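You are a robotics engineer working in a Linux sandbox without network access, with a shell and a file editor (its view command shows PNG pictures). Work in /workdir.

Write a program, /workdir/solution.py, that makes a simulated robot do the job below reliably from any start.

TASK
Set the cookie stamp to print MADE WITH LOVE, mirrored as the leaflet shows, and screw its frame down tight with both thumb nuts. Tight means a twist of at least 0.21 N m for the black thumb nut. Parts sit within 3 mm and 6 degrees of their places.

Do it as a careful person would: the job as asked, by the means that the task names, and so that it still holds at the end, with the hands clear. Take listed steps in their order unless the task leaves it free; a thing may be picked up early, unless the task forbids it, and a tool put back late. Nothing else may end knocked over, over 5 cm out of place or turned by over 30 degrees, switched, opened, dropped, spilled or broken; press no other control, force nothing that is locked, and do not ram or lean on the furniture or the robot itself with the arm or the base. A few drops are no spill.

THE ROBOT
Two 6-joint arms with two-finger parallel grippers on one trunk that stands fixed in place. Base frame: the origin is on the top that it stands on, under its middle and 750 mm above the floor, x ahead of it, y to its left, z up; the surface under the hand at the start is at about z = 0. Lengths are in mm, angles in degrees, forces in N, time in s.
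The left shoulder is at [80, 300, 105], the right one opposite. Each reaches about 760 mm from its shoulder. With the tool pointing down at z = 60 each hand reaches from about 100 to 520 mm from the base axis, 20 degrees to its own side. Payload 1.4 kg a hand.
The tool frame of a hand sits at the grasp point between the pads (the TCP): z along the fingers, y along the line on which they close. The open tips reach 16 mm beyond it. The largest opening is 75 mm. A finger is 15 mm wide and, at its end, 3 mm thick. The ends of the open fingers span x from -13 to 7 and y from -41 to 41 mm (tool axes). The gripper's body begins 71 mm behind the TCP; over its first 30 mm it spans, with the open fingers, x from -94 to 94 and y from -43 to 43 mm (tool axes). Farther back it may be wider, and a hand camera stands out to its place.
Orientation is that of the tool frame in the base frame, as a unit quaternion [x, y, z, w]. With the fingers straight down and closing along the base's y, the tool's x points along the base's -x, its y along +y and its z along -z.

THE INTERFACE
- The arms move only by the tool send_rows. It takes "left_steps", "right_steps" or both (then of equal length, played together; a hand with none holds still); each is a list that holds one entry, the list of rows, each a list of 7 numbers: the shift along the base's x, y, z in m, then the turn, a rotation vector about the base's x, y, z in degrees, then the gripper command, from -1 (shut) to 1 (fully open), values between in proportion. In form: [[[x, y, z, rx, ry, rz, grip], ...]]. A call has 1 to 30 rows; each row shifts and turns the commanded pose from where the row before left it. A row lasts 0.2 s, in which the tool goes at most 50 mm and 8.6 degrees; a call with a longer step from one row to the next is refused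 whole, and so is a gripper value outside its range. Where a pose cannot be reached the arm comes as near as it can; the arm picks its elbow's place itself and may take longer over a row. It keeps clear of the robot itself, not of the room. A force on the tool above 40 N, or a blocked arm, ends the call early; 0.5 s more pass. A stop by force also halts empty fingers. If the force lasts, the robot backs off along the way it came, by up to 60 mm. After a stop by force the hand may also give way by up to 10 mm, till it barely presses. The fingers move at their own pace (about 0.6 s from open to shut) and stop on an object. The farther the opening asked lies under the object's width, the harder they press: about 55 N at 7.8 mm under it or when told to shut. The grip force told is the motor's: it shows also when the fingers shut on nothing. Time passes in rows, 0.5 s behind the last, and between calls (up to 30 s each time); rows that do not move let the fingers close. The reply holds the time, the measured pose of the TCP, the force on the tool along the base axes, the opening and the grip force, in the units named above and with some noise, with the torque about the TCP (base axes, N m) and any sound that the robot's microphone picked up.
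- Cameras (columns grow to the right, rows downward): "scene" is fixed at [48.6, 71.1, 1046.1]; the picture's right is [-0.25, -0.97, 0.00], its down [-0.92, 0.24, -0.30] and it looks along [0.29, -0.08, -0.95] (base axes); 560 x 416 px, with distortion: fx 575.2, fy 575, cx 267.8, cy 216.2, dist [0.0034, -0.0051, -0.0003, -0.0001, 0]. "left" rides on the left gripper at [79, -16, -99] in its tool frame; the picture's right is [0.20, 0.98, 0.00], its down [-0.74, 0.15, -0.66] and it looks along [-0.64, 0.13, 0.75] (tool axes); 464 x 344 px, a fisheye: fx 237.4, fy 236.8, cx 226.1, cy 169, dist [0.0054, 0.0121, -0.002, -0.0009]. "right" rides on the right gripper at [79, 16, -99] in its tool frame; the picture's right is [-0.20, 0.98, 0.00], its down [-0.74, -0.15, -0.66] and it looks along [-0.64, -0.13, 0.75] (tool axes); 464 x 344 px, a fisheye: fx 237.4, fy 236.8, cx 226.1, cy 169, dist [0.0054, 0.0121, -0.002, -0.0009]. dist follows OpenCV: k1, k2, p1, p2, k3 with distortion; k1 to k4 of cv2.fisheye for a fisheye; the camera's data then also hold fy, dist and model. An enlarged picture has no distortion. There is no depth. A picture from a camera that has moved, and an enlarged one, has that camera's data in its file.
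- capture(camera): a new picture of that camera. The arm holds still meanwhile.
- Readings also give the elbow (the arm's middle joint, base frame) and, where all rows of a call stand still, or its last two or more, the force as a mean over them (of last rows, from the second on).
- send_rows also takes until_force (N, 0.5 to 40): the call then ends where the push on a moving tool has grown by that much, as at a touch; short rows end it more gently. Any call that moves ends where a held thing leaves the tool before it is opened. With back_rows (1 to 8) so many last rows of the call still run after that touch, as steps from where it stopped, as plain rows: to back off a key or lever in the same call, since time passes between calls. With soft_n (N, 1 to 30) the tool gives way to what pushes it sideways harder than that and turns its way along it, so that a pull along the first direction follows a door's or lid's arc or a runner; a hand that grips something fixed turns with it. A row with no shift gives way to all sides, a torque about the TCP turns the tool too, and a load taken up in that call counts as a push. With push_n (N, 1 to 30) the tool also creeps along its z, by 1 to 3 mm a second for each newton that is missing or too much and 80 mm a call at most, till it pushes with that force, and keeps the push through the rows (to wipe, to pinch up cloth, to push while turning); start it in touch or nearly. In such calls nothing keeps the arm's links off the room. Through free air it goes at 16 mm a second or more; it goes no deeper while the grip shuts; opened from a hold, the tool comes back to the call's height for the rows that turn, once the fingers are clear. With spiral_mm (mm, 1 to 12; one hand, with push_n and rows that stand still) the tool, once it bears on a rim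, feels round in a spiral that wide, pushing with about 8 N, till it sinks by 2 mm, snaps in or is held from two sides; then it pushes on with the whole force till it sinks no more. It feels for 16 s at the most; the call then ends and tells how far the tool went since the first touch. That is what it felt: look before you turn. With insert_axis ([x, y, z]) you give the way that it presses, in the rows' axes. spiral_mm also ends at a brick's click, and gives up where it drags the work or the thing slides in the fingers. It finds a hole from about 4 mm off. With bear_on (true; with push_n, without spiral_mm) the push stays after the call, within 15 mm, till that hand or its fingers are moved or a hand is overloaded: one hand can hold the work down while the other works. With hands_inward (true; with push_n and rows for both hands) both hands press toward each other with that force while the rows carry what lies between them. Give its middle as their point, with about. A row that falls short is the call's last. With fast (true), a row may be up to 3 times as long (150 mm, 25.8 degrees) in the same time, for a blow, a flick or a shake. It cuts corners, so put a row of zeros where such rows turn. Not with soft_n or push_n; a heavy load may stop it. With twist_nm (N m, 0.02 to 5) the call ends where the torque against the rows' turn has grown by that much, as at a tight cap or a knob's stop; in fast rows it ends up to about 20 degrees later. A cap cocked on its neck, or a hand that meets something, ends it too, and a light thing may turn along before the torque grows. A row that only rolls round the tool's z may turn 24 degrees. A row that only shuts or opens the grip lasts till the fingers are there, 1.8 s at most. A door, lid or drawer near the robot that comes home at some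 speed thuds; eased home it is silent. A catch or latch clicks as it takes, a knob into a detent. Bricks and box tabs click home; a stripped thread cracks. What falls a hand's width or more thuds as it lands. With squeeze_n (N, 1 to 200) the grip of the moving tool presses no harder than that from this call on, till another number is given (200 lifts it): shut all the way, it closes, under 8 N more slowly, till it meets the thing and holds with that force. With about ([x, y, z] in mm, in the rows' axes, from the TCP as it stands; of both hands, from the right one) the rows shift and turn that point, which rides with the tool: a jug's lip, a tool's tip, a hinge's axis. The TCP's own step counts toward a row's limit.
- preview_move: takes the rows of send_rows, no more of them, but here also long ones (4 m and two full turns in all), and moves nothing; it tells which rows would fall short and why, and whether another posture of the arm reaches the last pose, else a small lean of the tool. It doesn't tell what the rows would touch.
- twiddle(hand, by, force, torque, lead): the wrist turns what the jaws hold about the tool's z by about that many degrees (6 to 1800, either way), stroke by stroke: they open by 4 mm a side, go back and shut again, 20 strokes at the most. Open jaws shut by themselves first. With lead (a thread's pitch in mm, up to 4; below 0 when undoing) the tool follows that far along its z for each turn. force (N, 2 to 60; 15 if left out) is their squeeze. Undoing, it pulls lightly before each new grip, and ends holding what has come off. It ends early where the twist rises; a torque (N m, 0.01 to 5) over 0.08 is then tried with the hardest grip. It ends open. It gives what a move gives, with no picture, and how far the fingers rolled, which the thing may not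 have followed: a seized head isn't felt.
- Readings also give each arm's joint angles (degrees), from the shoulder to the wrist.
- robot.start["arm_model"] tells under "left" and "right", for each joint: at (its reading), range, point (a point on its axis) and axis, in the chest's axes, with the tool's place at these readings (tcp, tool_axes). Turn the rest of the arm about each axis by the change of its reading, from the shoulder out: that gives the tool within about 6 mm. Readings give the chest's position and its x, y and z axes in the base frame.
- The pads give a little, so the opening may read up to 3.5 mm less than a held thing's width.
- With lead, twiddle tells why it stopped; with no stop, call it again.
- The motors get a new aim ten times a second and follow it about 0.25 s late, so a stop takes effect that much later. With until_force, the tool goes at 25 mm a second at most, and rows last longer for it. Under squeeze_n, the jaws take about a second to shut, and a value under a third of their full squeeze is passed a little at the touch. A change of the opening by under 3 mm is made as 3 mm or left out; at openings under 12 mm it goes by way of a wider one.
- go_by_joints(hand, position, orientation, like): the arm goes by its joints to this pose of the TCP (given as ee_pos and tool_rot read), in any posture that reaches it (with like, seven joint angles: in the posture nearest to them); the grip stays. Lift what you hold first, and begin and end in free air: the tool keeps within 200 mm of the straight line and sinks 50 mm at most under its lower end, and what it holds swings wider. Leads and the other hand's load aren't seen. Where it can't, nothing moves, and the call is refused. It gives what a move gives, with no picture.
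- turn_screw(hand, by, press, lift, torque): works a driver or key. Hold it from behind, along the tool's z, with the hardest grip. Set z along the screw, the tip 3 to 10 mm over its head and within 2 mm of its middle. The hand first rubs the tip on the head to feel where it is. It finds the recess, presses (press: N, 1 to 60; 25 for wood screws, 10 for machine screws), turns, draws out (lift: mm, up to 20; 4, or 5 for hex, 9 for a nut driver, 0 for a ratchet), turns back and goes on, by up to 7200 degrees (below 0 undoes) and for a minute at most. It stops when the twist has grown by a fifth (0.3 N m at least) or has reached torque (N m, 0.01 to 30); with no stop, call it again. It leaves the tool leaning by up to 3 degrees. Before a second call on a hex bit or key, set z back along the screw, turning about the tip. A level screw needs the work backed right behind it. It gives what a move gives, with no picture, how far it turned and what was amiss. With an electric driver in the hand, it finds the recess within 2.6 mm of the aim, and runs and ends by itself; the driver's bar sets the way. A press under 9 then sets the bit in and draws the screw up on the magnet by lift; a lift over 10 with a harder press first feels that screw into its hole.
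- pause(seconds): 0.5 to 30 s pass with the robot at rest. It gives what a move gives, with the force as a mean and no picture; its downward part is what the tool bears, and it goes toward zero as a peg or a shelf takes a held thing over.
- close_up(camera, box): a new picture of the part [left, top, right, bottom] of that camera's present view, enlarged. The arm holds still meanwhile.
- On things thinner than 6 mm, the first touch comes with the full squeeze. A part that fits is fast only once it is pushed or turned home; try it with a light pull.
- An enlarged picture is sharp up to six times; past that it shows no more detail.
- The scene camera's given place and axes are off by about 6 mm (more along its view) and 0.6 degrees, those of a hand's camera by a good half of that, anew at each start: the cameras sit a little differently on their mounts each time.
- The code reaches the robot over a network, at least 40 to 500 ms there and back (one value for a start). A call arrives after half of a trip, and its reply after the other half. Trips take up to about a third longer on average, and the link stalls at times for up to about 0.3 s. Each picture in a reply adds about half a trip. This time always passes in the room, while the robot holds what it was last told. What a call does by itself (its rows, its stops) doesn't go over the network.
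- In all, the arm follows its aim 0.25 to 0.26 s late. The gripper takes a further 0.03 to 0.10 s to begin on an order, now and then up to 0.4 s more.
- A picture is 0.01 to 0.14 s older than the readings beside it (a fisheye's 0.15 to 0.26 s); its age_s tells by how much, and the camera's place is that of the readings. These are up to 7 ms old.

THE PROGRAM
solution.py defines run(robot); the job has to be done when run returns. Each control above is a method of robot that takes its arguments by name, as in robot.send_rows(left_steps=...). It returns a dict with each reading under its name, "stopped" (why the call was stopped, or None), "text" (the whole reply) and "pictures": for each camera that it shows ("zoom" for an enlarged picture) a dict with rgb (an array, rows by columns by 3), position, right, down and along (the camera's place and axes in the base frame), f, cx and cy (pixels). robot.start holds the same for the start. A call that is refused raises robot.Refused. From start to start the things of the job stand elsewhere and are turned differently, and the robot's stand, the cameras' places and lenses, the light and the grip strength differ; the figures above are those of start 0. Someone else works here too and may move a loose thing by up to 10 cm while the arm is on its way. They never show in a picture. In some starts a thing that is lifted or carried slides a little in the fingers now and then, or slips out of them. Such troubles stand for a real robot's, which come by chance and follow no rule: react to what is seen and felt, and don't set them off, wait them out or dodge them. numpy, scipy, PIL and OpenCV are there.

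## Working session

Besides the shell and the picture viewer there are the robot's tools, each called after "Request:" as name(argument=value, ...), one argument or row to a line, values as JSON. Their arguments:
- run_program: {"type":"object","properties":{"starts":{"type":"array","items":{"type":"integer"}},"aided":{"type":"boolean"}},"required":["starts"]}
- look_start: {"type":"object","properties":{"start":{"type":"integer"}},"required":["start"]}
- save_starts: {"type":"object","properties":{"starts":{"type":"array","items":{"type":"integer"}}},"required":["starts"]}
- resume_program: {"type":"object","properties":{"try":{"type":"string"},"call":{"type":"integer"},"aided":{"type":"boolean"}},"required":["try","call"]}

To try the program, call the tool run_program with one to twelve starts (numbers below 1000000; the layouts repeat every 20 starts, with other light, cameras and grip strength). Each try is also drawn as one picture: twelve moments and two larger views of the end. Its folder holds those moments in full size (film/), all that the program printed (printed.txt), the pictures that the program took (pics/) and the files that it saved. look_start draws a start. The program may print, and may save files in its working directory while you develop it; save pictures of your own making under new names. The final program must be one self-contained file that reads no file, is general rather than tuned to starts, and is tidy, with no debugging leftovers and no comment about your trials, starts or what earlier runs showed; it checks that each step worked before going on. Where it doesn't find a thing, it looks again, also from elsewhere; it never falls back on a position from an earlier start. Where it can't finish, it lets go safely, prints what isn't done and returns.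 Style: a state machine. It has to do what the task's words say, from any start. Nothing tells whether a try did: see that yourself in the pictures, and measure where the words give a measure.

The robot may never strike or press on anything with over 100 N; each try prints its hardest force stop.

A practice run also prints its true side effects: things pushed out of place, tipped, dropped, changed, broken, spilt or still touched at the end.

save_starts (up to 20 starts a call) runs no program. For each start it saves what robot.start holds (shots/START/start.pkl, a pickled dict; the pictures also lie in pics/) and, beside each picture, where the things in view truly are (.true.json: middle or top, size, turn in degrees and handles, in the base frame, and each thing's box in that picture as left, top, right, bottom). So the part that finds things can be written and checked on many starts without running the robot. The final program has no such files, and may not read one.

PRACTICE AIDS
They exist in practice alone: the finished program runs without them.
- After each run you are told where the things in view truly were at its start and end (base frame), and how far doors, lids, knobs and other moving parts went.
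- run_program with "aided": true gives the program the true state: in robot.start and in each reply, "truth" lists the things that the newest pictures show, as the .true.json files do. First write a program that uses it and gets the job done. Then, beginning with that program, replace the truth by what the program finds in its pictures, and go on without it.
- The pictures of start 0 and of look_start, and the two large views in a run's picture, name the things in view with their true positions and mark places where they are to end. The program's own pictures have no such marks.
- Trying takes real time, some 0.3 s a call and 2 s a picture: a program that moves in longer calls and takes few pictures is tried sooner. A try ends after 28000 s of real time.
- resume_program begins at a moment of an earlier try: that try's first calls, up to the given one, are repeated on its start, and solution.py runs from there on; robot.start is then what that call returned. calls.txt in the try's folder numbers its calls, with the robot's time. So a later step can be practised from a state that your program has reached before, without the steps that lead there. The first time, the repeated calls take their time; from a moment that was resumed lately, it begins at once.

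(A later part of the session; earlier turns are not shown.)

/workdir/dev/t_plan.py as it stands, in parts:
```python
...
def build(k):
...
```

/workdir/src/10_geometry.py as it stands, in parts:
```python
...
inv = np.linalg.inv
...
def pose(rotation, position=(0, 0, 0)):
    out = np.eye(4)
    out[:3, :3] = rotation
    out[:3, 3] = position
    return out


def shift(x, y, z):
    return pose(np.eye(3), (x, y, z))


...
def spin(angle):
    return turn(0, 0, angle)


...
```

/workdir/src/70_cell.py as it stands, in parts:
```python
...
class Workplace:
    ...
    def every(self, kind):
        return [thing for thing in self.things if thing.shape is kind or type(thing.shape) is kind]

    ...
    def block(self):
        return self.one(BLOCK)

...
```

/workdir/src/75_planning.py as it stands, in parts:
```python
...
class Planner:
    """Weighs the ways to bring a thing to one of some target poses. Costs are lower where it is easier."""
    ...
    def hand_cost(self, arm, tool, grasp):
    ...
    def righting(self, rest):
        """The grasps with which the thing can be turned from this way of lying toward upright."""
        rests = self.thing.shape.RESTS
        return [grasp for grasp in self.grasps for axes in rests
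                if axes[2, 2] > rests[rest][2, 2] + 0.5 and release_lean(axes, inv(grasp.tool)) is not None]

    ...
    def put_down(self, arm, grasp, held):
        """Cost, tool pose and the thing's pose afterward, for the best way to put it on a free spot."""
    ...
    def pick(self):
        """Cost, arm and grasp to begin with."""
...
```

```bash
cd /workdir/dev && python - <<'EOF'
from t_plan import *
w=build(0);B=w.block.pose
th=[t for t in w.every(Tile) if t.shape.letter=='I'][0]
for it in range(3):
    p=Planner(w,th,[B@shift(10.75,0,-9)@spin(a) for a in(0,180)]);c,a,g=p.pick()
    print(th.pose[:3,3],th.pose[:3,2],c,a.side,g.width,g.tool[:3,2],(th.pose@g.tool)[:3,2])
    print([len(p.righting(r)) for r in range(6)],p.spots)
    for gg in p.righting(3)+p.righting(4): print('  ',gg.tool[:3,2],(th.pose@gg.tool)[:3,2],[round(p.hand_cost(a,th.pose@gg.tool,gg),1) for a in w.arms],[round(p.put_down(a,gg,inv(gg.tool))[0],1) for a in w.arms])
    c2,tool,after=p.put_down(a,g,inv(g.tool));print(c2,tool[:3,2]);th.pose=after
EOF
```

```text
[482.67  58.91  10.44] [-0.98  0.1  -0.17] 541.027664965055 left 17.8 [-0. -1. -0.] [ 0.17 -0.02 -0.98]
[0, 50, 50, 50, 50, 152] [array([190.,  20.,   0.]), array([215.,  20.,   0.]), array([165., -20.,   0.]), array([165.,  20.,   0.])]
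   [ 0.5   0.   -0.87] [ 0.8  -0.59  0.15] [inf, inf] [np.float64(18.2), np.float64(18.2)]
   [ 0.34  0.   -0.94] [ 0.88 -0.44  0.16] [inf, inf] [np.float64(16.2), np.float64(16.2)]
   [ 0.17  0.   -0.98] [ 0.95 -0.27  0.17] [inf, inf] [np.float64(14.2), np.float64(14.2)]
   [ 0.  0. -1.] [ 0.98 -0.1   0.17] [inf, inf] [np.float64(12.1), np.float64(12.1)]
   [-0.17  0.   -0.98] [0.98 0.07 0.17] [inf, inf] [np.float64(14.1), np.float64(14.1)]
   [-0.34  0.   -0.94] [0.96 0.24 0.16] [inf, inf] [np.float64(16.1), np.float64(16.1)]
   [-0.5   0.   -0.87] [0.9  0.41 0.15] [inf, inf] [np.float64(18.2), np.float64(18.2)]
   [-0.34  0.   -0.94] [0.96 0.24 0.16] [inf, inf] [np.float64(16.2), np.float64(16.2)]
   [-0.17  0.   -0.98] [0.98 0.07 0.17] [inf, inf] [np.float64(14.2), np.float64(14.2)]
   [-0.  0. -1.] [ 0.98 -0.1   0.17] [inf, inf] [np.float64(12.1), np.float64(12.1)]
   [ 0.17 -0.   -0.98] [ 0.95 -0.27  0.17] [inf, inf] [np.float64(14.1), np.float64(14.1)]
   [ 0.34 -0.   -0.94] [ 0.88 -0.44  0.16] [inf, inf] [np.float64(16.1), np.float64(16.1)]
   [ 0.   -0.87 -0.5 ] [ 0.64 -0.07 -0.77] [inf, inf] [np.float64(40.3), np.float64(40.3)]
   [ 0.   -0.77 -0.64] [ 0.76 -0.08 -0.64] [inf, inf] [np.float64(30.7), np.float64(30.7)]
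   [ 0.   -0.64 -0.77] [ 0.86 -0.09 -0.5 ] [inf, inf] [np.float64(23.0), np.float64(23.0)]
   [ 0.   -0.5  -0.87] [ 0.93 -0.1  -0.34] [inf, inf] [np.float64(20.4), np.float64(20.4)]
   [ 0.   -0.34 -0.94] [ 0.98 -0.1  -0.17] [inf, inf] [np.float64(17.9), np.float64(17.9)]
   [ 0.   -0.17 -0.98] [ 0.99 -0.1  -0.  ] [inf, inf] [np.float64(15.4), np.float64(15.4)]
   [ 0. -0. -1.] [ 0.98 -0.1   0.17] [inf, inf] [np.float64(13.0), np.float64(13.0)]
   [-0.    0.17 -0.98] [ 0.93 -0.1   0.34] [inf, inf] [np.float64(15.2), np.float64(15.2)]
   [-0.    0.34 -0.94] [ 0.86 -0.09  0.5 ] [inf, inf] [np.float64(17.5), np.float64(17.5)]
   [-0.    0.5  -0.87] [ 0.76 -0.08  0.64] [inf, inf] [np.float64(19.7), np.float64(19.7)]
   [-0.    0.64 -0.77] [ 0.64 -0.07  0.77] [inf, inf] [np.float64(24.8), np.float64(24.8)]
   [-0.    0.77 -0.64] [ 0.5  -0.05  0.87] [inf, inf] [np.float64(34.4), np.float64(34.4)]
   [-0.    0.87 -0.5 ] [ 0.34 -0.04  0.94] [inf, inf] [np.float64(44.2), np.float64(44.2)]
   [ 0.    0.87 -0.5 ] [ 0.34 -0.04  0.94] [inf, inf] [np.float64(40.3), np.float64(40.3)]
   [ 0.    0.77 -0.64] [ 0.5  -0.05  0.87] [inf, inf] [np.float64(30.7), np.float64(30.7)]
   [ 0.    0.64 -0.77] [ 0.64 -0.07  0.77] [inf, inf] [np.float64(23.0), np.float64(23.0)]
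   [ 0.    0.5  -0.87] [ 0.76 -0.08  0.64] [inf, inf] [np.float64(20.4), np.float64(20.4)]
   [ 0.    0.34 -0.94] [ 0.86 -0.09  0.5 ] [inf, inf] [np.float64(17.9), np.float64(17.9)]
   [ 0.    0.17 -0.98] [ 0.93 -0.1   0.34] [inf, inf] [np.float64(15.4), np.float64(15.4)]
   [ 0.  0. -1.] [ 0.98 -0.1   0.17] [inf, inf] [np.float64(13.0), np.float64(13.0)]
   [-0.   -0.17 -0.98] [ 0.99 -0.1   0.  ] [inf, inf] [np.float64(15.2), np.float64(15.2)]
   [-0.   -0.34 -0.94] [ 0.98 -0.1  -0.17] [inf, inf] [np.float64(17.5), np.float64(17.5)]
   [-0.   -0.5  -0.87] [ 0.93 -0.1  -0.34] [inf, inf] [np.float64(19.7), np.float64(19.7)]
   [-0.   -0.64 -0.77] [ 0.86 -0.09 -0.5 ] [inf, inf] [np.float64(24.8), np.float64(24.8)]
   [-0.   -0.77 -0.64] [ 0.76 -0.08 -0.64] [inf, inf] [np.float64(34.4), np.float64(34.4)]
   [-0.   -0.87 -0.5 ] [ 0.64 -0.07 -0.77] [inf, inf] [np.float64(44.2), np.float64(44.2)]
   [ 0.87  0.   -0.5 ] [ 0.4  -0.91  0.09] [inf, inf] [np.float64(60.9), np.float64(60.9)]
   [ 0.77  0.   -0.64] [ 0.55 -0.83  0.11] [inf, inf] [np.float64(333.7), np.float64(333.7)]
   [ 0.64  0.   -0.77] [ 0.68 -0.72  0.13] [inf, inf] [np.float64(342.8), np.float64(342.8)]
   [-0.64  0.   -0.77] [0.82 0.56 0.13] [inf, inf] [np.float64(40.6), np.float64(40.6)]
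   [-0.77  0.   -0.64] [0.71 0.7  0.11] [inf, inf] [np.float64(42.4), np.float64(42.4)]
   [-0.87  0.   -0.5 ] [0.58 0.81 0.09] [inf, inf] [np.float64(49.5), np.float64(49.5)]
   [-0.87  0.   -0.5 ] [0.58 0.81 0.09] [inf, inf] [np.float64(60.9), np.float64(60.9)]
   [-0.77  0.   -0.64] [0.71 0.7  0.11] [inf, inf] [np.float64(333.7), np.float64(333.7)]
   [-0.64  0.   -0.77] [0.82 0.56 0.13] [inf, inf] [np.float64(342.8), np.float64(342.8)]
   [ 0.64 -0.   -0.77] [ 0.68 -0.72  0.13] [inf, inf] [np.float64(40.6), np.float64(40.6)]
   [ 0.77 -0.   -0.64] [ 0.55 -0.83  0.11] [inf, inf] [np.float64(42.4), np.float64(42.4)]
   [ 0.87 -0.   -0.5 ] [ 0.4  -0.91  0.09] [inf, inf] [np.float64(49.5), np.float64(49.5)]
   [ 0.5   0.   -0.87] [ 0.8  -0.59  0.15] [inf, inf] [np.float64(18.2), np.float64(18.2)]
   [ 0.34  0.   -0.94] [ 0.88 -0.44  0.16] [inf, inf] [np.float64(16.2), np.float64(16.2)]
   [ 0.17  0.   -0.98] [ 0.95 -0.27  0.17] [inf, inf] [np.float64(14.2), np.float64(14.2)]
   [ 0.  0. -1.] [ 0.98 -0.1   0.17] [inf, inf] [np.float64(12.1), np.float64(12.1)]
   [-0.17  0.   -0.98] [0.98 0.07 0.17] [inf, inf] [np.float64(14.1), np.float64(14.1)]
   [-0.34  0.   -0.94] [0.96 0.24 0.16] [inf, inf] [np.float64(16.1), np.float64(16.1)]
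   [-0.5   0.   -0.87] [0.9  0.41 0.15] [inf, inf] [np.float64(18.2), np.float64(18.2)]
   [-0.34  0.   -0.94] [0.96 0.24 0.16] [inf, inf] [np.float64(16.2), np.float64(16.2)]
   [-0.17  0.   -0.98] [0.98 0.07 0.17] [inf, inf] [np.float64(14.2), np.float64(14.2)]
   [-0.  0. -1.] [ 0.98 -0.1   0.17] [inf, inf] [np.float64(12.1), np.float64(12.1)]
   [ 0.17 -0.   -0.98] [ 0.95 -0.27  0.17] [inf, inf] [np.float64(14.1), np.float64(14.1)]
   [ 0.34 -0.   -0.94] [ 0.88 -0.44  0.16] [inf, inf] [np.float64(16.1), np.float64(16.1)]
   [ 0.   -0.87 -0.5 ] [ 0.64 -0.07 -0.77] [inf, inf] [np.float64(40.3), np.float64(40.3)]
   [ 0.   -0.77 -0.64] [ 0.76 -0.08 -0.64] [inf, inf] [np.float64(30.7), np.float64(30.7)]
   [ 0.   -0.64 -0.77] [ 0.86 -0.09 -0.5 ] [inf, inf] [np.float64(23.0), np.float64(23.0)]
   [ 0.   -0.5  -0.87] [ 0.93 -0.1  -0.34] [inf, inf] [np.float64(20.4), np.float64(20.4)]
   [ 0.   -0.34 -0.94] [ 0.98 -0.1  -0.17] [inf, inf] [np.float64(17.9), np.float64(17.9)]
   [ 0.   -0.17 -0.98] [ 0.99 -0.1  -0.  ] [inf, inf] [np.float64(15.4), np.float64(15.4)]
   [ 0. -0. -1.] [ 0.98 -0.1   0.17] [inf, inf] [np.float64(13.0), np.float64(13.0)]
   [-0.    0.17 -0.98] [ 0.93 -0.1   0.34] [inf, inf] [np.float64(15.2), np.float64(15.2)]
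   [-0.    0.34 -0.94] [ 0.86 -0.09  0.5 ] [inf, inf] [np.float64(17.5), np.float64(17.5)]
   [-0.    0.5  -0.87] [ 0.76 -0.08  0.64] [inf, inf] [np.float64(19.7), np.float64(19.7)]
   [-0.    0.64 -0.77] [ 0.64 -0.07  0.77] [inf, inf] [np.float64(24.8), np.float64(24.8)]
   [-0.    0.77 -0.64] [ 0.5  -0.05  0.87] [inf, inf] [np.float64(34.4), np.float64(34.4)]
   [-0.    0.87 -0.5 ] [ 0.34 -0.04  0.94] [inf, inf] [np.float64(44.2), np.float64(44.2)]
   [ 0.    0.87 -0.5 ] [ 0.34 -0.04  0.94] [inf, inf] [np.float64(40.3), np.float64(40.3)]
   [ 0.    0.77 -0.64] [ 0.5  -0.05  0.87] [inf, inf] [np.float64(30.7), np.float64(30.7)]
   [ 0.    0.64 -0.77] [ 0.64 -0.07  0.77] [inf, inf] [np.float64(23.0), np.float64(23.0)]
   [ 0.    0.5  -0.87] [ 0.76 -0.08  0.64] [inf, inf] [np.float64(20.4), np.float64(20.4)]
   [ 0.    0.34 -0.94] [ 0.86 -0.09  0.5 ] [inf, inf] [np.float64(17.9), np.float64(17.9)]
   [ 0.    0.17 -0.98] [ 0.93 -0.1   0.34] [inf, inf] [np.float64(15.4), np.float64(15.4)]
   [ 0.  0. -1.] [ 0.98 -0.1   0.17] [inf, inf] [np.float64(13.0), np.float64(13.0)]
   [-0.   -0.17 -0.98] [ 0.99 -0.1   0.  ] [inf, inf] [np.float64(15.2), np.float64(15.2)]
   [-0.   -0.34 -0.94] [ 0.98 -0.1  -0.17] [inf, inf] [np.float64(17.5), np.float64(17.5)]
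   [-0.   -0.5  -0.87] [ 0.93 -0.1  -0.34] [inf, inf] [np.float64(19.7), np.float64(19.7)]
   [-0.   -0.64 -0.77] [ 0.86 -0.09 -0.5 ] [inf, inf] [np.float64(24.8), np.float64(24.8)]
   [-0.   -0.77 -0.64] [ 0.76 -0.08 -0.64] [inf, inf] [np.float64(34.4), np.float64(34.4)]
   [-0.   -0.87 -0.5 ] [ 0.64 -0.07 -0.77] [inf, inf] [np.float64(44.2), np.float64(44.2)]
   [ 0.87  0.   -0.5 ] [ 0.4  -0.91  0.09] [inf, inf] [np.float64(60.9), np.float64(60.9)]
   [ 0.77  0.   -0.64] [ 0.55 -0.83  0.11] [inf, inf] [np.float64(333.7), np.float64(333.7)]
   [ 0.64  0.   -0.77] [ 0.68 -0.72  0.13] [inf, inf] [np.float64(342.8), np.float64(342.8)]
   [-0.64  0.   -0.77] [0.82 0.56 0.13] [inf, inf] [np.float64(40.6), np.float64(40.6)]
   [-0.77  0.   -0.64] [0.71 0.7  0.11] [inf, inf] [np.float64(42.4), np.float64(42.4)]
   [-0.87  0.   -0.5 ] [0.58 0.81 0.09] [inf, inf] [np.float64(49.5), np.float64(49.5)]
   [-0.87  0.   -0.5 ] [0.58 0.81 0.09] [inf, inf] [np.float64(60.9), np.float64(60.9)]
   [-0.77  0.   -0.64] [0.71 0.7  0.11] [inf, inf] [np.float64(333.7), np.float64(333.7)]
   [-0.64  0.   -0.77] [0.82 0.56 0.13] [inf, inf] [np.float64(342.8), np.float64(342.8)]
   [ 0.64 -0.   -0.77] [ 0.68 -0.72  0.13] [inf, inf] [np.float64(40.6), np.float64(40.6)]
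   [ 0.77 -0.   -0.64] [ 0.55 -0.83  0.11] [inf, inf] [np.float64(42.4), np.float64(42.4)]
   [ 0.87 -0.   -0.5 ] [ 0.4  -0.91  0.09] [inf, inf] [np.float64(49.5), np.float64(49.5)]
510.5138324825275 [-0.15 -0.09 -0.98]
[179.98  14.47  10.44] [ 0.85  0.49 -0.17] 532.8039832086259 left 17.8 [ 0.   -0.98  0.17] [ 0.  0. -1.]
[0, 50, 50, 50, 50, 152] [array([190.,  20.,   0.]), array([215.,  20.,   0.]), array([165., -20.,   0.]), array([165.,  20.,   0.])]
   [ 0.5   0.   -0.87] [-0.99  0.01  0.15] [inf, inf] [np.float64(18.2), np.float64(18.2)]
   [ 0.34  0.   -0.94] [-0.97 -0.17  0.16] [inf, inf] [np.float64(16.2), np.float64(16.2)]
   [ 0.17  0.   -0.98] [-0.93 -0.33  0.17] [inf, inf] [np.float64(14.2), np.float64(14.2)]
   [ 0.  0. -1.] [-0.85 -0.49  0.17] [inf, inf] [np.float64(12.1), np.float64(12.1)]
   [-0.17  0.   -0.98] [-0.75 -0.64  0.17] [inf, inf] [np.float64(14.1), np.float64(14.1)]
   [-0.34  0.   -0.94] [-0.63 -0.76  0.16] [inf, inf] [np.float64(16.1), np.float64(16.1)]
   [-0.5   0.   -0.87] [-0.49 -0.86  0.15] [inf, inf] [np.float64(18.2), np.float64(18.2)]
   [-0.34  0.   -0.94] [-0.63 -0.76  0.16] [inf, inf] [np.float64(16.2), np.float64(16.2)]
   [-0.17  0.   -0.98] [-0.75 -0.64  0.17] [inf, inf] [np.float64(14.2), np.float64(14.2)]
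   [-0.  0. -1.] [-0.85 -0.49  0.17] [inf, inf] [np.float64(12.1), np.float64(12.1)]
   [ 0.17 -0.   -0.98] [-0.93 -0.33  0.17] [inf, inf] [np.float64(14.1), np.float64(14.1)]
   [ 0.34 -0.   -0.94] [-0.97 -0.17  0.16] [inf, inf] [np.float64(16.1), np.float64(16.1)]
   [ 0.   -0.87 -0.5 ] [-0.56 -0.32 -0.77] [inf, inf] [np.float64(40.3), np.float64(40.3)]
   [ 0.   -0.77 -0.64] [-0.66 -0.38 -0.64] [inf, inf] [np.float64(30.7), np.float64(30.7)]
   [ 0.   -0.64 -0.77] [-0.75 -0.43 -0.5 ] [inf, inf] [np.float64(23.0), np.float64(23.0)]
   [ 0.   -0.5  -0.87] [-0.81 -0.47 -0.34] [inf, inf] [np.float64(20.4), np.float64(20.4)]
   [ 0.   -0.34 -0.94] [-0.85 -0.49 -0.17] [inf, inf] [np.float64(17.9), np.float64(17.9)]
   [ 0.   -0.17 -0.98] [-0.87 -0.5  -0.  ] [inf, inf] [np.float64(15.4), np.float64(15.4)]
   [ 0. -0. -1.] [-0.85 -0.49  0.17] [inf, inf] [np.float64(13.0), np.float64(13.0)]
   [-0.    0.17 -0.98] [-0.81 -0.47  0.34] [inf, inf] [np.float64(15.2), np.float64(15.2)]
   [-0.    0.34 -0.94] [-0.75 -0.43  0.5 ] [inf, inf] [np.float64(17.5), np.float64(17.5)]
   [-0.    0.5  -0.87] [-0.66 -0.38  0.64] [inf, inf] [np.float64(19.7), np.float64(19.7)]
   [-0.    0.64 -0.77] [-0.56 -0.32  0.77] [inf, inf] [np.float64(24.8), np.float64(24.8)]
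   [-0.    0.77 -0.64] [-0.43 -0.25  0.87] [inf, inf] [np.float64(34.4), np.float64(34.4)]
   [-0.    0.87 -0.5 ] [-0.3  -0.17  0.94] [inf, inf] [np.float64(44.2), np.float64(44.2)]
   [ 0.    0.87 -0.5 ] [-0.3  -0.17  0.94] [inf, inf] [np.float64(40.3), np.float64(40.3)]
   [ 0.    0.77 -0.64] [-0.43 -0.25  0.87] [inf, inf] [np.float64(30.7), np.float64(30.7)]
   [ 0.    0.64 -0.77] [-0.56 -0.32  0.77] [inf, inf] [np.float64(23.0), np.float64(23.0)]
   [ 0.    0.5  -0.87] [-0.66 -0.38  0.64] [inf, inf] [np.float64(20.4), np.float64(20.4)]
   [ 0.    0.34 -0.94] [-0.75 -0.43  0.5 ] [inf, inf] [np.float64(17.9), np.float64(17.9)]
   [ 0.    0.17 -0.98] [-0.81 -0.47  0.34] [inf, inf] [np.float64(15.4), np.float64(15.4)]
   [ 0.  0. -1.] [-0.85 -0.49  0.17] [inf, inf] [np.float64(13.0), np.float64(13.0)]
   [-0.   -0.17 -0.98] [-0.87 -0.5   0.  ] [inf, inf] [np.float64(15.2), np.float64(15.2)]
   [-0.   -0.34 -0.94] [-0.85 -0.49 -0.17] [inf, inf] [np.float64(17.5), np.float64(17.5)]
   [-0.   -0.5  -0.87] [-0.81 -0.47 -0.34] [inf, inf] [np.float64(19.7), np.float64(19.7)]
   [-0.   -0.64 -0.77] [-0.75 -0.43 -0.5 ] [inf, inf] [np.float64(24.8), np.float64(24.8)]
   [-0.   -0.77 -0.64] [-0.66 -0.38 -0.64] [inf, inf] [np.float64(34.4), np.float64(34.4)]
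   [-0.   -0.87 -0.5 ] [-0.56 -0.32 -0.77] [inf, inf] [np.float64(44.2), np.float64(44.2)]
   [ 0.87  0.   -0.5 ] [-0.86  0.5   0.09] [inf, inf] [np.float64(60.9), np.float64(60.9)]
   [ 0.77  0.   -0.64] [-0.93  0.35  0.11] [inf, inf] [np.float64(333.7), np.float64(333.7)]
   [ 0.64  0.   -0.77] [-0.97  0.18  0.13] [inf, inf] [np.float64(342.8), np.float64(342.8)]
   [-0.64  0.   -0.77] [-0.33 -0.93  0.13] [inf, inf] [np.float64(40.6), np.float64(40.6)]
   [-0.77  0.   -0.64] [-0.17 -0.98  0.11] [inf, inf] [np.float64(42.4), np.float64(42.4)]
   [-0.87  0.   -0.5 ] [ 0.01 -1.    0.09] [inf, inf] [np.float64(49.5), np.float64(49.5)]
   [-0.87  0.   -0.5 ] [ 0.01 -1.    0.09] [inf, inf] [np.float64(60.9), np.float64(60.9)]
   [-0.77  0.   -0.64] [-0.17 -0.98  0.11] [inf, inf] [np.float64(333.7), np.float64(333.7)]
   [-0.64  0.   -0.77] [-0.33 -0.93  0.13] [inf, inf] [np.float64(342.8), np.float64(342.8)]
   [ 0.64 -0.   -0.77] [-0.97  0.18  0.13] [inf, inf] [np.float64(40.6), np.float64(40.6)]
   [ 0.77 -0.   -0.64] [-0.93  0.35  0.11] [inf, inf] [np.float64(42.4), np.float64(42.4)]
   [ 0.87 -0.   -0.5 ] [-0.86  0.5   0.09] [inf, inf] [np.float64(49.5), np.float64(49.5)]
   [ 0.5   0.   -0.87] [-0.99  0.01  0.15] [inf, inf] [np.float64(18.2), np.float64(18.2)]
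   [ 0.34  0.   -0.94] [-0.97 -0.17  0.16] [inf, inf] [np.float64(16.2), np.float64(16.2)]
   [ 0.17  0.   -0.98] [-0.93 -0.33  0.17] [inf, inf] [np.float64(14.2), np.float64(14.2)]
   [ 0.  0. -1.] [-0.85 -0.49  0.17] [inf, inf] [np.float64(12.1), np.float64(12.1)]
   [-0.17  0.   -0.98] [-0.75 -0.64  0.17] [inf, inf] [np.float64(14.1), np.float64(14.1)]
   [-0.34  0.   -0.94] [-0.63 -0.76  0.16] [inf, inf] [np.float64(16.1), np.float64(16.1)]
   [-0.5   0.   -0.87] [-0.49 -0.86  0.15] [inf, inf] [np.float64(18.2), np.float64(18.2)]
   [-0.34  0.   -0.94] [-0.63 -0.76  0.16] [inf, inf] [np.float64(16.2), np.float64(16.2)]
   [-0.17  0.   -0.98] [-0.75 -0.64  0.17] [inf, inf] [np.float64(14.2), np.float64(14.2)]
   [-0.  0. -1.] [-0.85 -0.49  0.17] [inf, inf] [np.float64(12.1), np.float64(12.1)]
   [ 0.17 -0.   -0.98] [-0.93 -0.33  0.17] [inf, inf] [np.float64(14.1), np.float64(14.1)]
   [ 0.34 -0.   -0.94] [-0.97 -0.17  0.16] [inf, inf] [np.float64(16.1), np.float64(16.1)]
   [ 0.   -0.87 -0.5 ] [-0.56 -0.32 -0.77] [inf, inf] [np.float64(40.3), np.float64(40.3)]
   [ 0.   -0.77 -0.64] [-0.66 -0.38 -0.64] [inf, inf] [np.float64(30.7), np.float64(30.7)]
   [ 0.   -0.64 -0.77] [-0.75 -0.43 -0.5 ] [inf, inf] [np.float64(23.0), np.float64(23.0)]
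   [ 0.   -0.5  -0.87] [-0.81 -0.47 -0.34] [inf, inf] [np.float64(20.4), np.float64(20.4)]
   [ 0.   -0.34 -0.94] [-0.85 -0.49 -0.17] [inf, inf] [np.float64(17.9), np.float64(17.9)]
   [ 0.   -0.17 -0.98] [-0.87 -0.5  -0.  ] [inf, inf] [np.float64(15.4), np.float64(15.4)]
   [ 0. -0. -1.] [-0.85 -0.49  0.17] [inf, inf] [np.float64(13.0), np.float64(13.0)]
   [-0.    0.17 -0.98] [-0.81 -0.47  0.34] [inf, inf] [np.float64(15.2), np.float64(15.2)]
   [-0.    0.34 -0.94] [-0.75 -0.43  0.5 ] [inf, inf] [np.float64(17.5), np.float64(17.5)]
   [-0.    0.5  -0.87] [-0.66 -0.38  0.64] [inf, inf] [np.float64(19.7), np.float64(19.7)]
   [-0.    0.64 -0.77] [-0.56 -0.32  0.77] [inf, inf] [np.float64(24.8), np.float64(24.8)]
   [-0.    0.77 -0.64] [-0.43 -0.25  0.87] [inf, inf] [np.float64(34.4), np.float64(34.4)]
   [-0.    0.87 -0.5 ] [-0.3  -0.17  0.94] [inf, inf] [np.float64(44.2), np.float64(44.2)]
   [ 0.    0.87 -0.5 ] [-0.3  -0.17  0.94] [inf, inf] [np.float64(40.3), np.float64(40.3)]
   [ 0.    0.77 -0.64] [-0.43 -0.25  0.87] [inf, inf] [np.float64(30.7), np.float64(30.7)]
   [ 0.    0.64 -0.77] [-0.56 -0.32  0.77] [inf, inf] [np.float64(23.0), np.float64(23.0)]
   [ 0.    0.5  -0.87] [-0.66 -0.38  0.64] [inf, inf] [np.float64(20.4), np.float64(20.4)]
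   [ 0.    0.34 -0.94] [-0.75 -0.43  0.5 ] [inf, inf] [np.float64(17.9), np.float64(17.9)]
   [ 0.    0.17 -0.98] [-0.81 -0.47  0.34] [inf, inf] [np.float64(15.4), np.float64(15.4)]
   [ 0.  0. -1.] [-0.85 -0.49  0.17] [inf, inf] [np.float64(13.0), np.float64(13.0)]
   [-0.   -0.17 -0.98] [-0.87 -0.5   0.  ] [inf, inf] [np.float64(15.2), np.float64(15.2)]
   [-0.   -0.34 -0.94] [-0.85 -0.49 -0.17] [inf, inf] [np.float64(17.5), np.float64(17.5)]
   [-0.   -0.5  -0.87] [-0.81 -0.47 -0.34] [inf, inf] [np.float64(19.7), np.float64(19.7)]
   [-0.   -0.64 -0.77] [-0.75 -0.43 -0.5 ] [inf, inf] [np.float64(24.8), np.float64(24.8)]
   [-0.   -0.77 -0.64] [-0.66 -0.38 -0.64] [inf, inf] [np.float64(34.4), np.float64(34.4)]
   [-0.   -0.87 -0.5 ] [-0.56 -0.32 -0.77] [inf, inf] [np.float64(44.2), np.float64(44.2)]
   [ 0.87  0.   -0.5 ] [-0.86  0.5   0.09] [inf, inf] [np.float64(60.9), np.float64(60.9)]
   [ 0.77  0.   -0.64] [-0.93  0.35  0.11] [inf, inf] [np.float64(333.7), np.float64(333.7)]
   [ 0.64  0.   -0.77] [-0.97  0.18  0.13] [inf, inf] [np.float64(342.8), np.float64(342.8)]
   [-0.64  0.   -0.77] [-0.33 -0.93  0.13] [inf, inf] [np.float64(40.6), np.float64(40.6)]
   [-0.77  0.   -0.64] [-0.17 -0.98  0.11] [inf, inf] [np.float64(42.4), np.float64(42.4)]
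   [-0.87  0.   -0.5 ] [ 0.01 -1.    0.09] [inf, inf] [np.float64(49.5), np.float64(49.5)]
   [-0.87  0.   -0.5 ] [ 0.01 -1.    0.09] [inf, inf] [np.float64(60.9), np.float64(60.9)]
   [-0.77  0.   -0.64] [-0.17 -0.98  0.11] [inf, inf] [np.float64(333.7), np.float64(333.7)]
   [-0.64  0.   -0.77] [-0.33 -0.93  0.13] [inf, inf] [np.float64(342.8), np.float64(342.8)]
   [ 0.64 -0.   -0.77] [-0.97  0.18  0.13] [inf, inf] [np.float64(40.6), np.float64(40.6)]
   [ 0.77 -0.   -0.64] [-0.93  0.35  0.11] [inf, inf] [np.float64(42.4), np.float64(42.4)]
   [ 0.87 -0.   -0.5 ] [-0.86  0.5   0.09] [inf, inf] [np.float64(49.5), np.float64(49.5)]
506.40199160431297 [ 0. -0. -1.]
[190.    31.77  10.44] [ 0.   -0.98 -0.17] 532.8039832086259 left 17.8 [ 0.   -0.98  0.17] [ 0. -0. -1.]
[0, 50, 50, 50, 50, 152] [array([190.,  20.,   0.]), array([215.,  20.,   0.]), array([165., -20.,   0.]), array([165.,  20.,   0.])]
   [ 0.5   0.   -0.87] [0.5  0.85 0.15] [inf, inf] [np.float64(18.2), np.float64(18.2)]
   [ 0.34  0.   -0.94] [0.34 0.93 0.16] [inf, inf] [np.float64(16.2), np.float64(16.2)]
   [ 0.17  0.   -0.98] [0.17 0.97 0.17] [inf, inf] [np.float64(14.2), np.float64(14.2)]
   [ 0.  0. -1.] [0.   0.98 0.17] [inf, inf] [np.float64(12.1), np.float64(12.1)]
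   [-0.17  0.   -0.98] [-0.17  0.97  0.17] [inf, inf] [np.float64(14.1), np.float64(14.1)]
   [-0.34  0.   -0.94] [-0.34  0.93  0.16] [inf, inf] [np.float64(16.1), np.float64(16.1)]
   [-0.5   0.   -0.87] [-0.5   0.85  0.15] [inf, inf] [np.float64(18.2), np.float64(18.2)]
   [-0.34  0.   -0.94] [-0.34  0.93  0.16] [inf, inf] [np.float64(16.2), np.float64(16.2)]
   [-0.17  0.   -0.98] [-0.17  0.97  0.17] [inf, inf] [np.float64(14.2), np.float64(14.2)]
   [-0.  0. -1.] [-0.    0.98  0.17] [inf, inf] [np.float64(12.1), np.float64(12.1)]
   [ 0.17 -0.   -0.98] [0.17 0.97 0.17] [inf, inf] [np.float64(14.1), np.float64(14.1)]
   [ 0.34 -0.   -0.94] [0.34 0.93 0.16] [inf, inf] [np.float64(16.1), np.float64(16.1)]
   [ 0.   -0.87 -0.5 ] [ 0.    0.64 -0.77] [inf, inf] [np.float64(40.3), np.float64(40.3)]
   [ 0.   -0.77 -0.64] [ 0.    0.77 -0.64] [inf, inf] [np.float64(30.7), np.float64(30.7)]
   [ 0.   -0.64 -0.77] [ 0.    0.87 -0.5 ] [inf, inf] [np.float64(23.0), np.float64(23.0)]
   [ 0.   -0.5  -0.87] [ 0.    0.94 -0.34] [inf, inf] [np.float64(20.4), np.float64(20.4)]
   [ 0.   -0.34 -0.94] [ 0.    0.98 -0.17] [inf, inf] [np.float64(17.9), np.float64(17.9)]
   [ 0.   -0.17 -0.98] [ 0.  1. -0.] [inf, inf] [np.float64(15.4), np.float64(15.4)]
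   [ 0. -0. -1.] [0.   0.98 0.17] [inf, inf] [np.float64(13.0), np.float64(13.0)]
   [-0.    0.17 -0.98] [-0.    0.94  0.34] [inf, inf] [np.float64(15.2), np.float64(15.2)]
   [-0.    0.34 -0.94] [-0.    0.87  0.5 ] [inf, inf] [np.float64(17.5), np.float64(17.5)]
   [-0.    0.5  -0.87] [-0.    0.77  0.64] [inf, inf] [np.float64(19.7), np.float64(19.7)]
   [-0.    0.64 -0.77] [-0.    0.64  0.77] [inf, inf] [np.float64(24.8), np.float64(24.8)]
   [-0.    0.77 -0.64] [-0.    0.5   0.87] [inf, inf] [np.float64(34.4), np.float64(34.4)]
   [-0.    0.87 -0.5 ] [-0.    0.34  0.94] [inf, inf] [np.float64(44.2), np.float64(44.2)]
   [ 0.    0.87 -0.5 ] [0.   0.34 0.94] [inf, inf] [np.float64(40.3), np.float64(40.3)]
   [ 0.    0.77 -0.64] [0.   0.5  0.87] [inf, inf] [np.float64(30.7), np.float64(30.7)]
   [ 0.    0.64 -0.77] [0.   0.64 0.77] [inf, inf] [np.float64(23.0), np.float64(23.0)]
   [ 0.    0.5  -0.87] [0.   0.77 0.64] [inf, inf] [np.float64(20.4), np.float64(20.4)]
   [ 0.    0.34 -0.94] [0.   0.87 0.5 ] [inf, inf] [np.float64(17.9), np.float64(17.9)]
   [ 0.    0.17 -0.98] [0.   0.94 0.34] [inf, inf] [np.float64(15.4), np.float64(15.4)]
   [ 0.  0. -1.] [0.   0.98 0.17] [inf, inf] [np.float64(13.0), np.float64(13.0)]
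   [-0.   -0.17 -0.98] [-0.  1.  0.] [inf, inf] [np.float64(15.2), np.float64(15.2)]
   [-0.   -0.34 -0.94] [-0.    0.98 -0.17] [inf, inf] [np.float64(17.5), np.float64(17.5)]
   [-0.   -0.5  -0.87] [-0.    0.94 -0.34] [inf, inf] [np.float64(19.7), np.float64(19.7)]
   [-0.   -0.64 -0.77] [-0.    0.87 -0.5 ] [inf, inf] [np.float64(24.8), np.float64(24.8)]
   [-0.   -0.77 -0.64] [-0.    0.77 -0.64] [inf, inf] [np.float64(34.4), np.float64(34.4)]
   [-0.   -0.87 -0.5 ] [-0.    0.64 -0.77] [inf, inf] [np.float64(44.2), np.float64(44.2)]
   [ 0.87  0.   -0.5 ] [0.87 0.49 0.09] [inf, inf] [np.float64(60.9), np.float64(60.9)]
   [ 0.77  0.   -0.64] [0.77 0.63 0.11] [inf, inf] [np.float64(333.7), np.float64(333.7)]
   [ 0.64  0.   -0.77] [0.64 0.75 0.13] [inf, inf] [np.float64(342.8), np.float64(342.8)]
   [-0.64  0.   -0.77] [-0.64  0.75  0.13] [inf, inf] [np.float64(40.6), np.float64(40.6)]
   [-0.77  0.   -0.64] [-0.77  0.63  0.11] [inf, inf] [np.float64(42.4), np.float64(42.4)]
   [-0.87  0.   -0.5 ] [-0.87  0.49  0.09] [inf, inf] [np.float64(49.5), np.float64(49.5)]
   [-0.87  0.   -0.5 ] [-0.87  0.49  0.09] [inf, inf] [np.float64(60.9), np.float64(60.9)]
   [-0.77  0.   -0.64] [-0.77  0.63  0.11] [inf, inf] [np.float64(333.7), np.float64(333.7)]
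   [-0.64  0.   -0.77] [-0.64  0.75  0.13] [inf, inf] [np.float64(342.8), np.float64(342.8)]
   [ 0.64 -0.   -0.77] [0.64 0.75 0.13] [inf, inf] [np.float64(40.6), np.float64(40.6)]
   [ 0.77 -0.   -0.64] [0.77 0.63 0.11] [inf, inf] [np.float64(42.4), np.float64(42.4)]
   [ 0.87 -0.   -0.5 ] [0.87 0.49 0.09] [inf, inf] [np.float64(49.5), np.float64(49.5)]
   [ 0.5   0.   -0.87] [0.5  0.85 0.15] [inf, inf] [np.float64(18.2), np.float64(18.2)]
   [ 0.34  0.   -0.94] [0.34 0.93 0.16] [inf, inf] [np.float64(16.2), np.float64(16.2)]
   [ 0.17  0.   -0.98] [0.17 0.97 0.17] [inf, inf] [np.float64(14.2), np.float64(14.2)]
   [ 0.  0. -1.] [0.   0.98 0.17] [inf, inf] [np.float64(12.1), np.float64(12.1)]
   [-0.17  0.   -0.98] [-0.17  0.97  0.17] [inf, inf] [np.float64(14.1), np.float64(14.1)]
   [-0.34  0.   -0.94] [-0.34  0.93  0.16] [inf, inf] [np.float64(16.1), np.float64(16.1)]
   [-0.5   0.   -0.87] [-0.5   0.85  0.15] [inf, inf] [np.float64(18.2), np.float64(18.2)]
   [-0.34  0.   -0.94] [-0.34  0.93  0.16] [inf, inf] [np.float64(16.2), np.float64(16.2)]
   [-0.17  0.   -0.98] [-0.17  0.97  0.17] [inf, inf] [np.float64(14.2), np.float64(14.2)]
   [-0.  0. -1.] [-0.    0.98  0.17] [inf, inf] [np.float64(12.1), np.float64(12.1)]
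   [ 0.17 -0.   -0.98] [0.17 0.97 0.17] [inf, inf] [np.float64(14.1), np.float64(14.1)]
   [ 0.34 -0.   -0.94] [0.34 0.93 0.16] [inf, inf] [np.float64(16.1), np.float64(16.1)]
   [ 0.   -0.87 -0.5 ] [ 0.    0.64 -0.77] [inf, inf] [np.float64(40.3), np.float64(40.3)]
   [ 0.   -0.77 -0.64] [ 0.    0.77 -0.64] [inf, inf] [np.float64(30.7), np.float64(30.7)]
   [ 0.   -0.64 -0.77] [ 0.    0.87 -0.5 ] [inf, inf] [np.float64(23.0), np.float64(23.0)]
   [ 0.   -0.5  -0.87] [ 0.    0.94 -0.34] [inf, inf] [np.float64(20.4), np.float64(20.4)]
   [ 0.   -0.34 -0.94] [ 0.    0.98 -0.17] [inf, inf] [np.float64(17.9), np.float64(17.9)]
   [ 0.   -0.17 -0.98] [ 0.  1. -0.] [inf, inf] [np.float64(15.4), np.float64(15.4)]
   [ 0. -0. -1.] [0.   0.98 0.17] [inf, inf] [np.float64(13.0), np.float64(13.0)]
   [-0.    0.17 -0.98] [-0.    0.94  0.34] [inf, inf] [np.float64(15.2), np.float64(15.2)]
   [-0.    0.34 -0.94] [-0.    0.87  0.5 ] [inf, inf] [np.float64(17.5), np.float64(17.5)]
   [-0.    0.5  -0.87] [-0.    0.77  0.64] [inf, inf] [np.float64(19.7), np.float64(19.7)]
   [-0.    0.64 -0.77] [-0.    0.64  0.77] [inf, inf] [np.float64(24.8), np.float64(24.8)]
   [-0.    0.77 -0.64] [-0.    0.5   0.87] [inf, inf] [np.float64(34.4), np.float64(34.4)]
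   [-0.    0.87 -0.5 ] [-0.    0.34  0.94] [inf, inf] [np.float64(44.2), np.float64(44.2)]
   [ 0.    0.87 -0.5 ] [0.   0.34 0.94] [inf, inf] [np.float64(40.3), np.float64(40.3)]
   [ 0.    0.77 -0.64] [0.   0.5  0.87] [inf, inf] [np.float64(30.7), np.float64(30.7)]
   [ 0.    0.64 -0.77] [0.   0.64 0.77] [inf, inf] [np.float64(23.0), np.float64(23.0)]
   [ 0.    0.5  -0.87] [0.   0.77 0.64] [inf, inf] [np.float64(20.4), np.float64(20.4)]
   [ 0.    0.34 -0.94] [0.   0.87 0.5 ] [inf, inf] [np.float64(17.9), np.float64(17.9)]
   [ 0.    0.17 -0.98] [0.   0.94 0.34] [inf, inf] [np.float64(15.4), np.float64(15.4)]
   [ 0.  0. -1.] [0.   0.98 0.17] [inf, inf] [np.float64(13.0), np.float64(13.0)]
   [-0.   -0.17 -0.98] [-0.  1.  0.] [inf, inf] [np.float64(15.2), np.float64(15.2)]
   [-0.   -0.34 -0.94] [-0.    0.98 -0.17] [inf, inf] [np.float64(17.5), np.float64(17.5)]
   [-0.   -0.5  -0.87] [-0.    0.94 -0.34] [inf, inf] [np.float64(19.7), np.float64(19.7)]
   [-0.   -0.64 -0.77] [-0.    0.87 -0.5 ] [inf, inf] [np.float64(24.8), np.float64(24.8)]
   [-0.   -0.77 -0.64] [-0.    0.77 -0.64] [inf, inf] [np.float64(34.4), np.float64(34.4)]
   [-0.   -0.87 -0.5 ] [-0.    0.64 -0.77] [inf, inf] [np.float64(44.2), np.float64(44.2)]
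   [ 0.87  0.   -0.5 ] [0.87 0.49 0.09] [inf, inf] [np.float64(60.9), np.float64(60.9)]
   [ 0.77  0.   -0.64] [0.77 0.63 0.11] [inf, inf] [np.float64(333.7), np.float64(333.7)]
   [ 0.64  0.   -0.77] [0.64 0.75 0.13] [inf, inf] [np.float64(342.8), np.float64(342.8)]
   [-0.64  0.   -0.77] [-0.64  0.75  0.13] [inf, inf] [np.float64(40.6), np.float64(40.6)]
   [-0.77  0.   -0.64] [-0.77  0.63  0.11] [inf, inf] [np.float64(42.4), np.float64(42.4)]
   [-0.87  0.   -0.5 ] [-0.87  0.49  0.09] [inf, inf] [np.float64(49.5), np.float64(49.5)]
   [-0.87  0.   -0.5 ] [-0.87  0.49  0.09] [inf, inf] [np.float64(60.9), np.float64(60.9)]
   [-0.77  0.   -0.64] [-0.77  0.63  0.11] [inf, inf] [np.float64(333.7), np.float64(333.7)]
   [-0.64  0.   -0.77] [-0.64  0.75  0.13] [inf, inf] [np.float64(342.8), np.float64(342.8)]
   [ 0.64 -0.   -0.77] [0.64 0.75 0.13] [inf, inf] [np.float64(40.6), np.float64(40.6)]
   [ 0.77 -0.   -0.64] [0.77 0.63 0.11] [inf, inf] [np.float64(42.4), np.float64(42.4)]
   [ 0.87 -0.   -0.5 ] [0.87 0.49 0.09] [inf, inf] [np.float64(49.5), np.float64(49.5)]
506.40199160431297 [ 0. -0. -1.]
```

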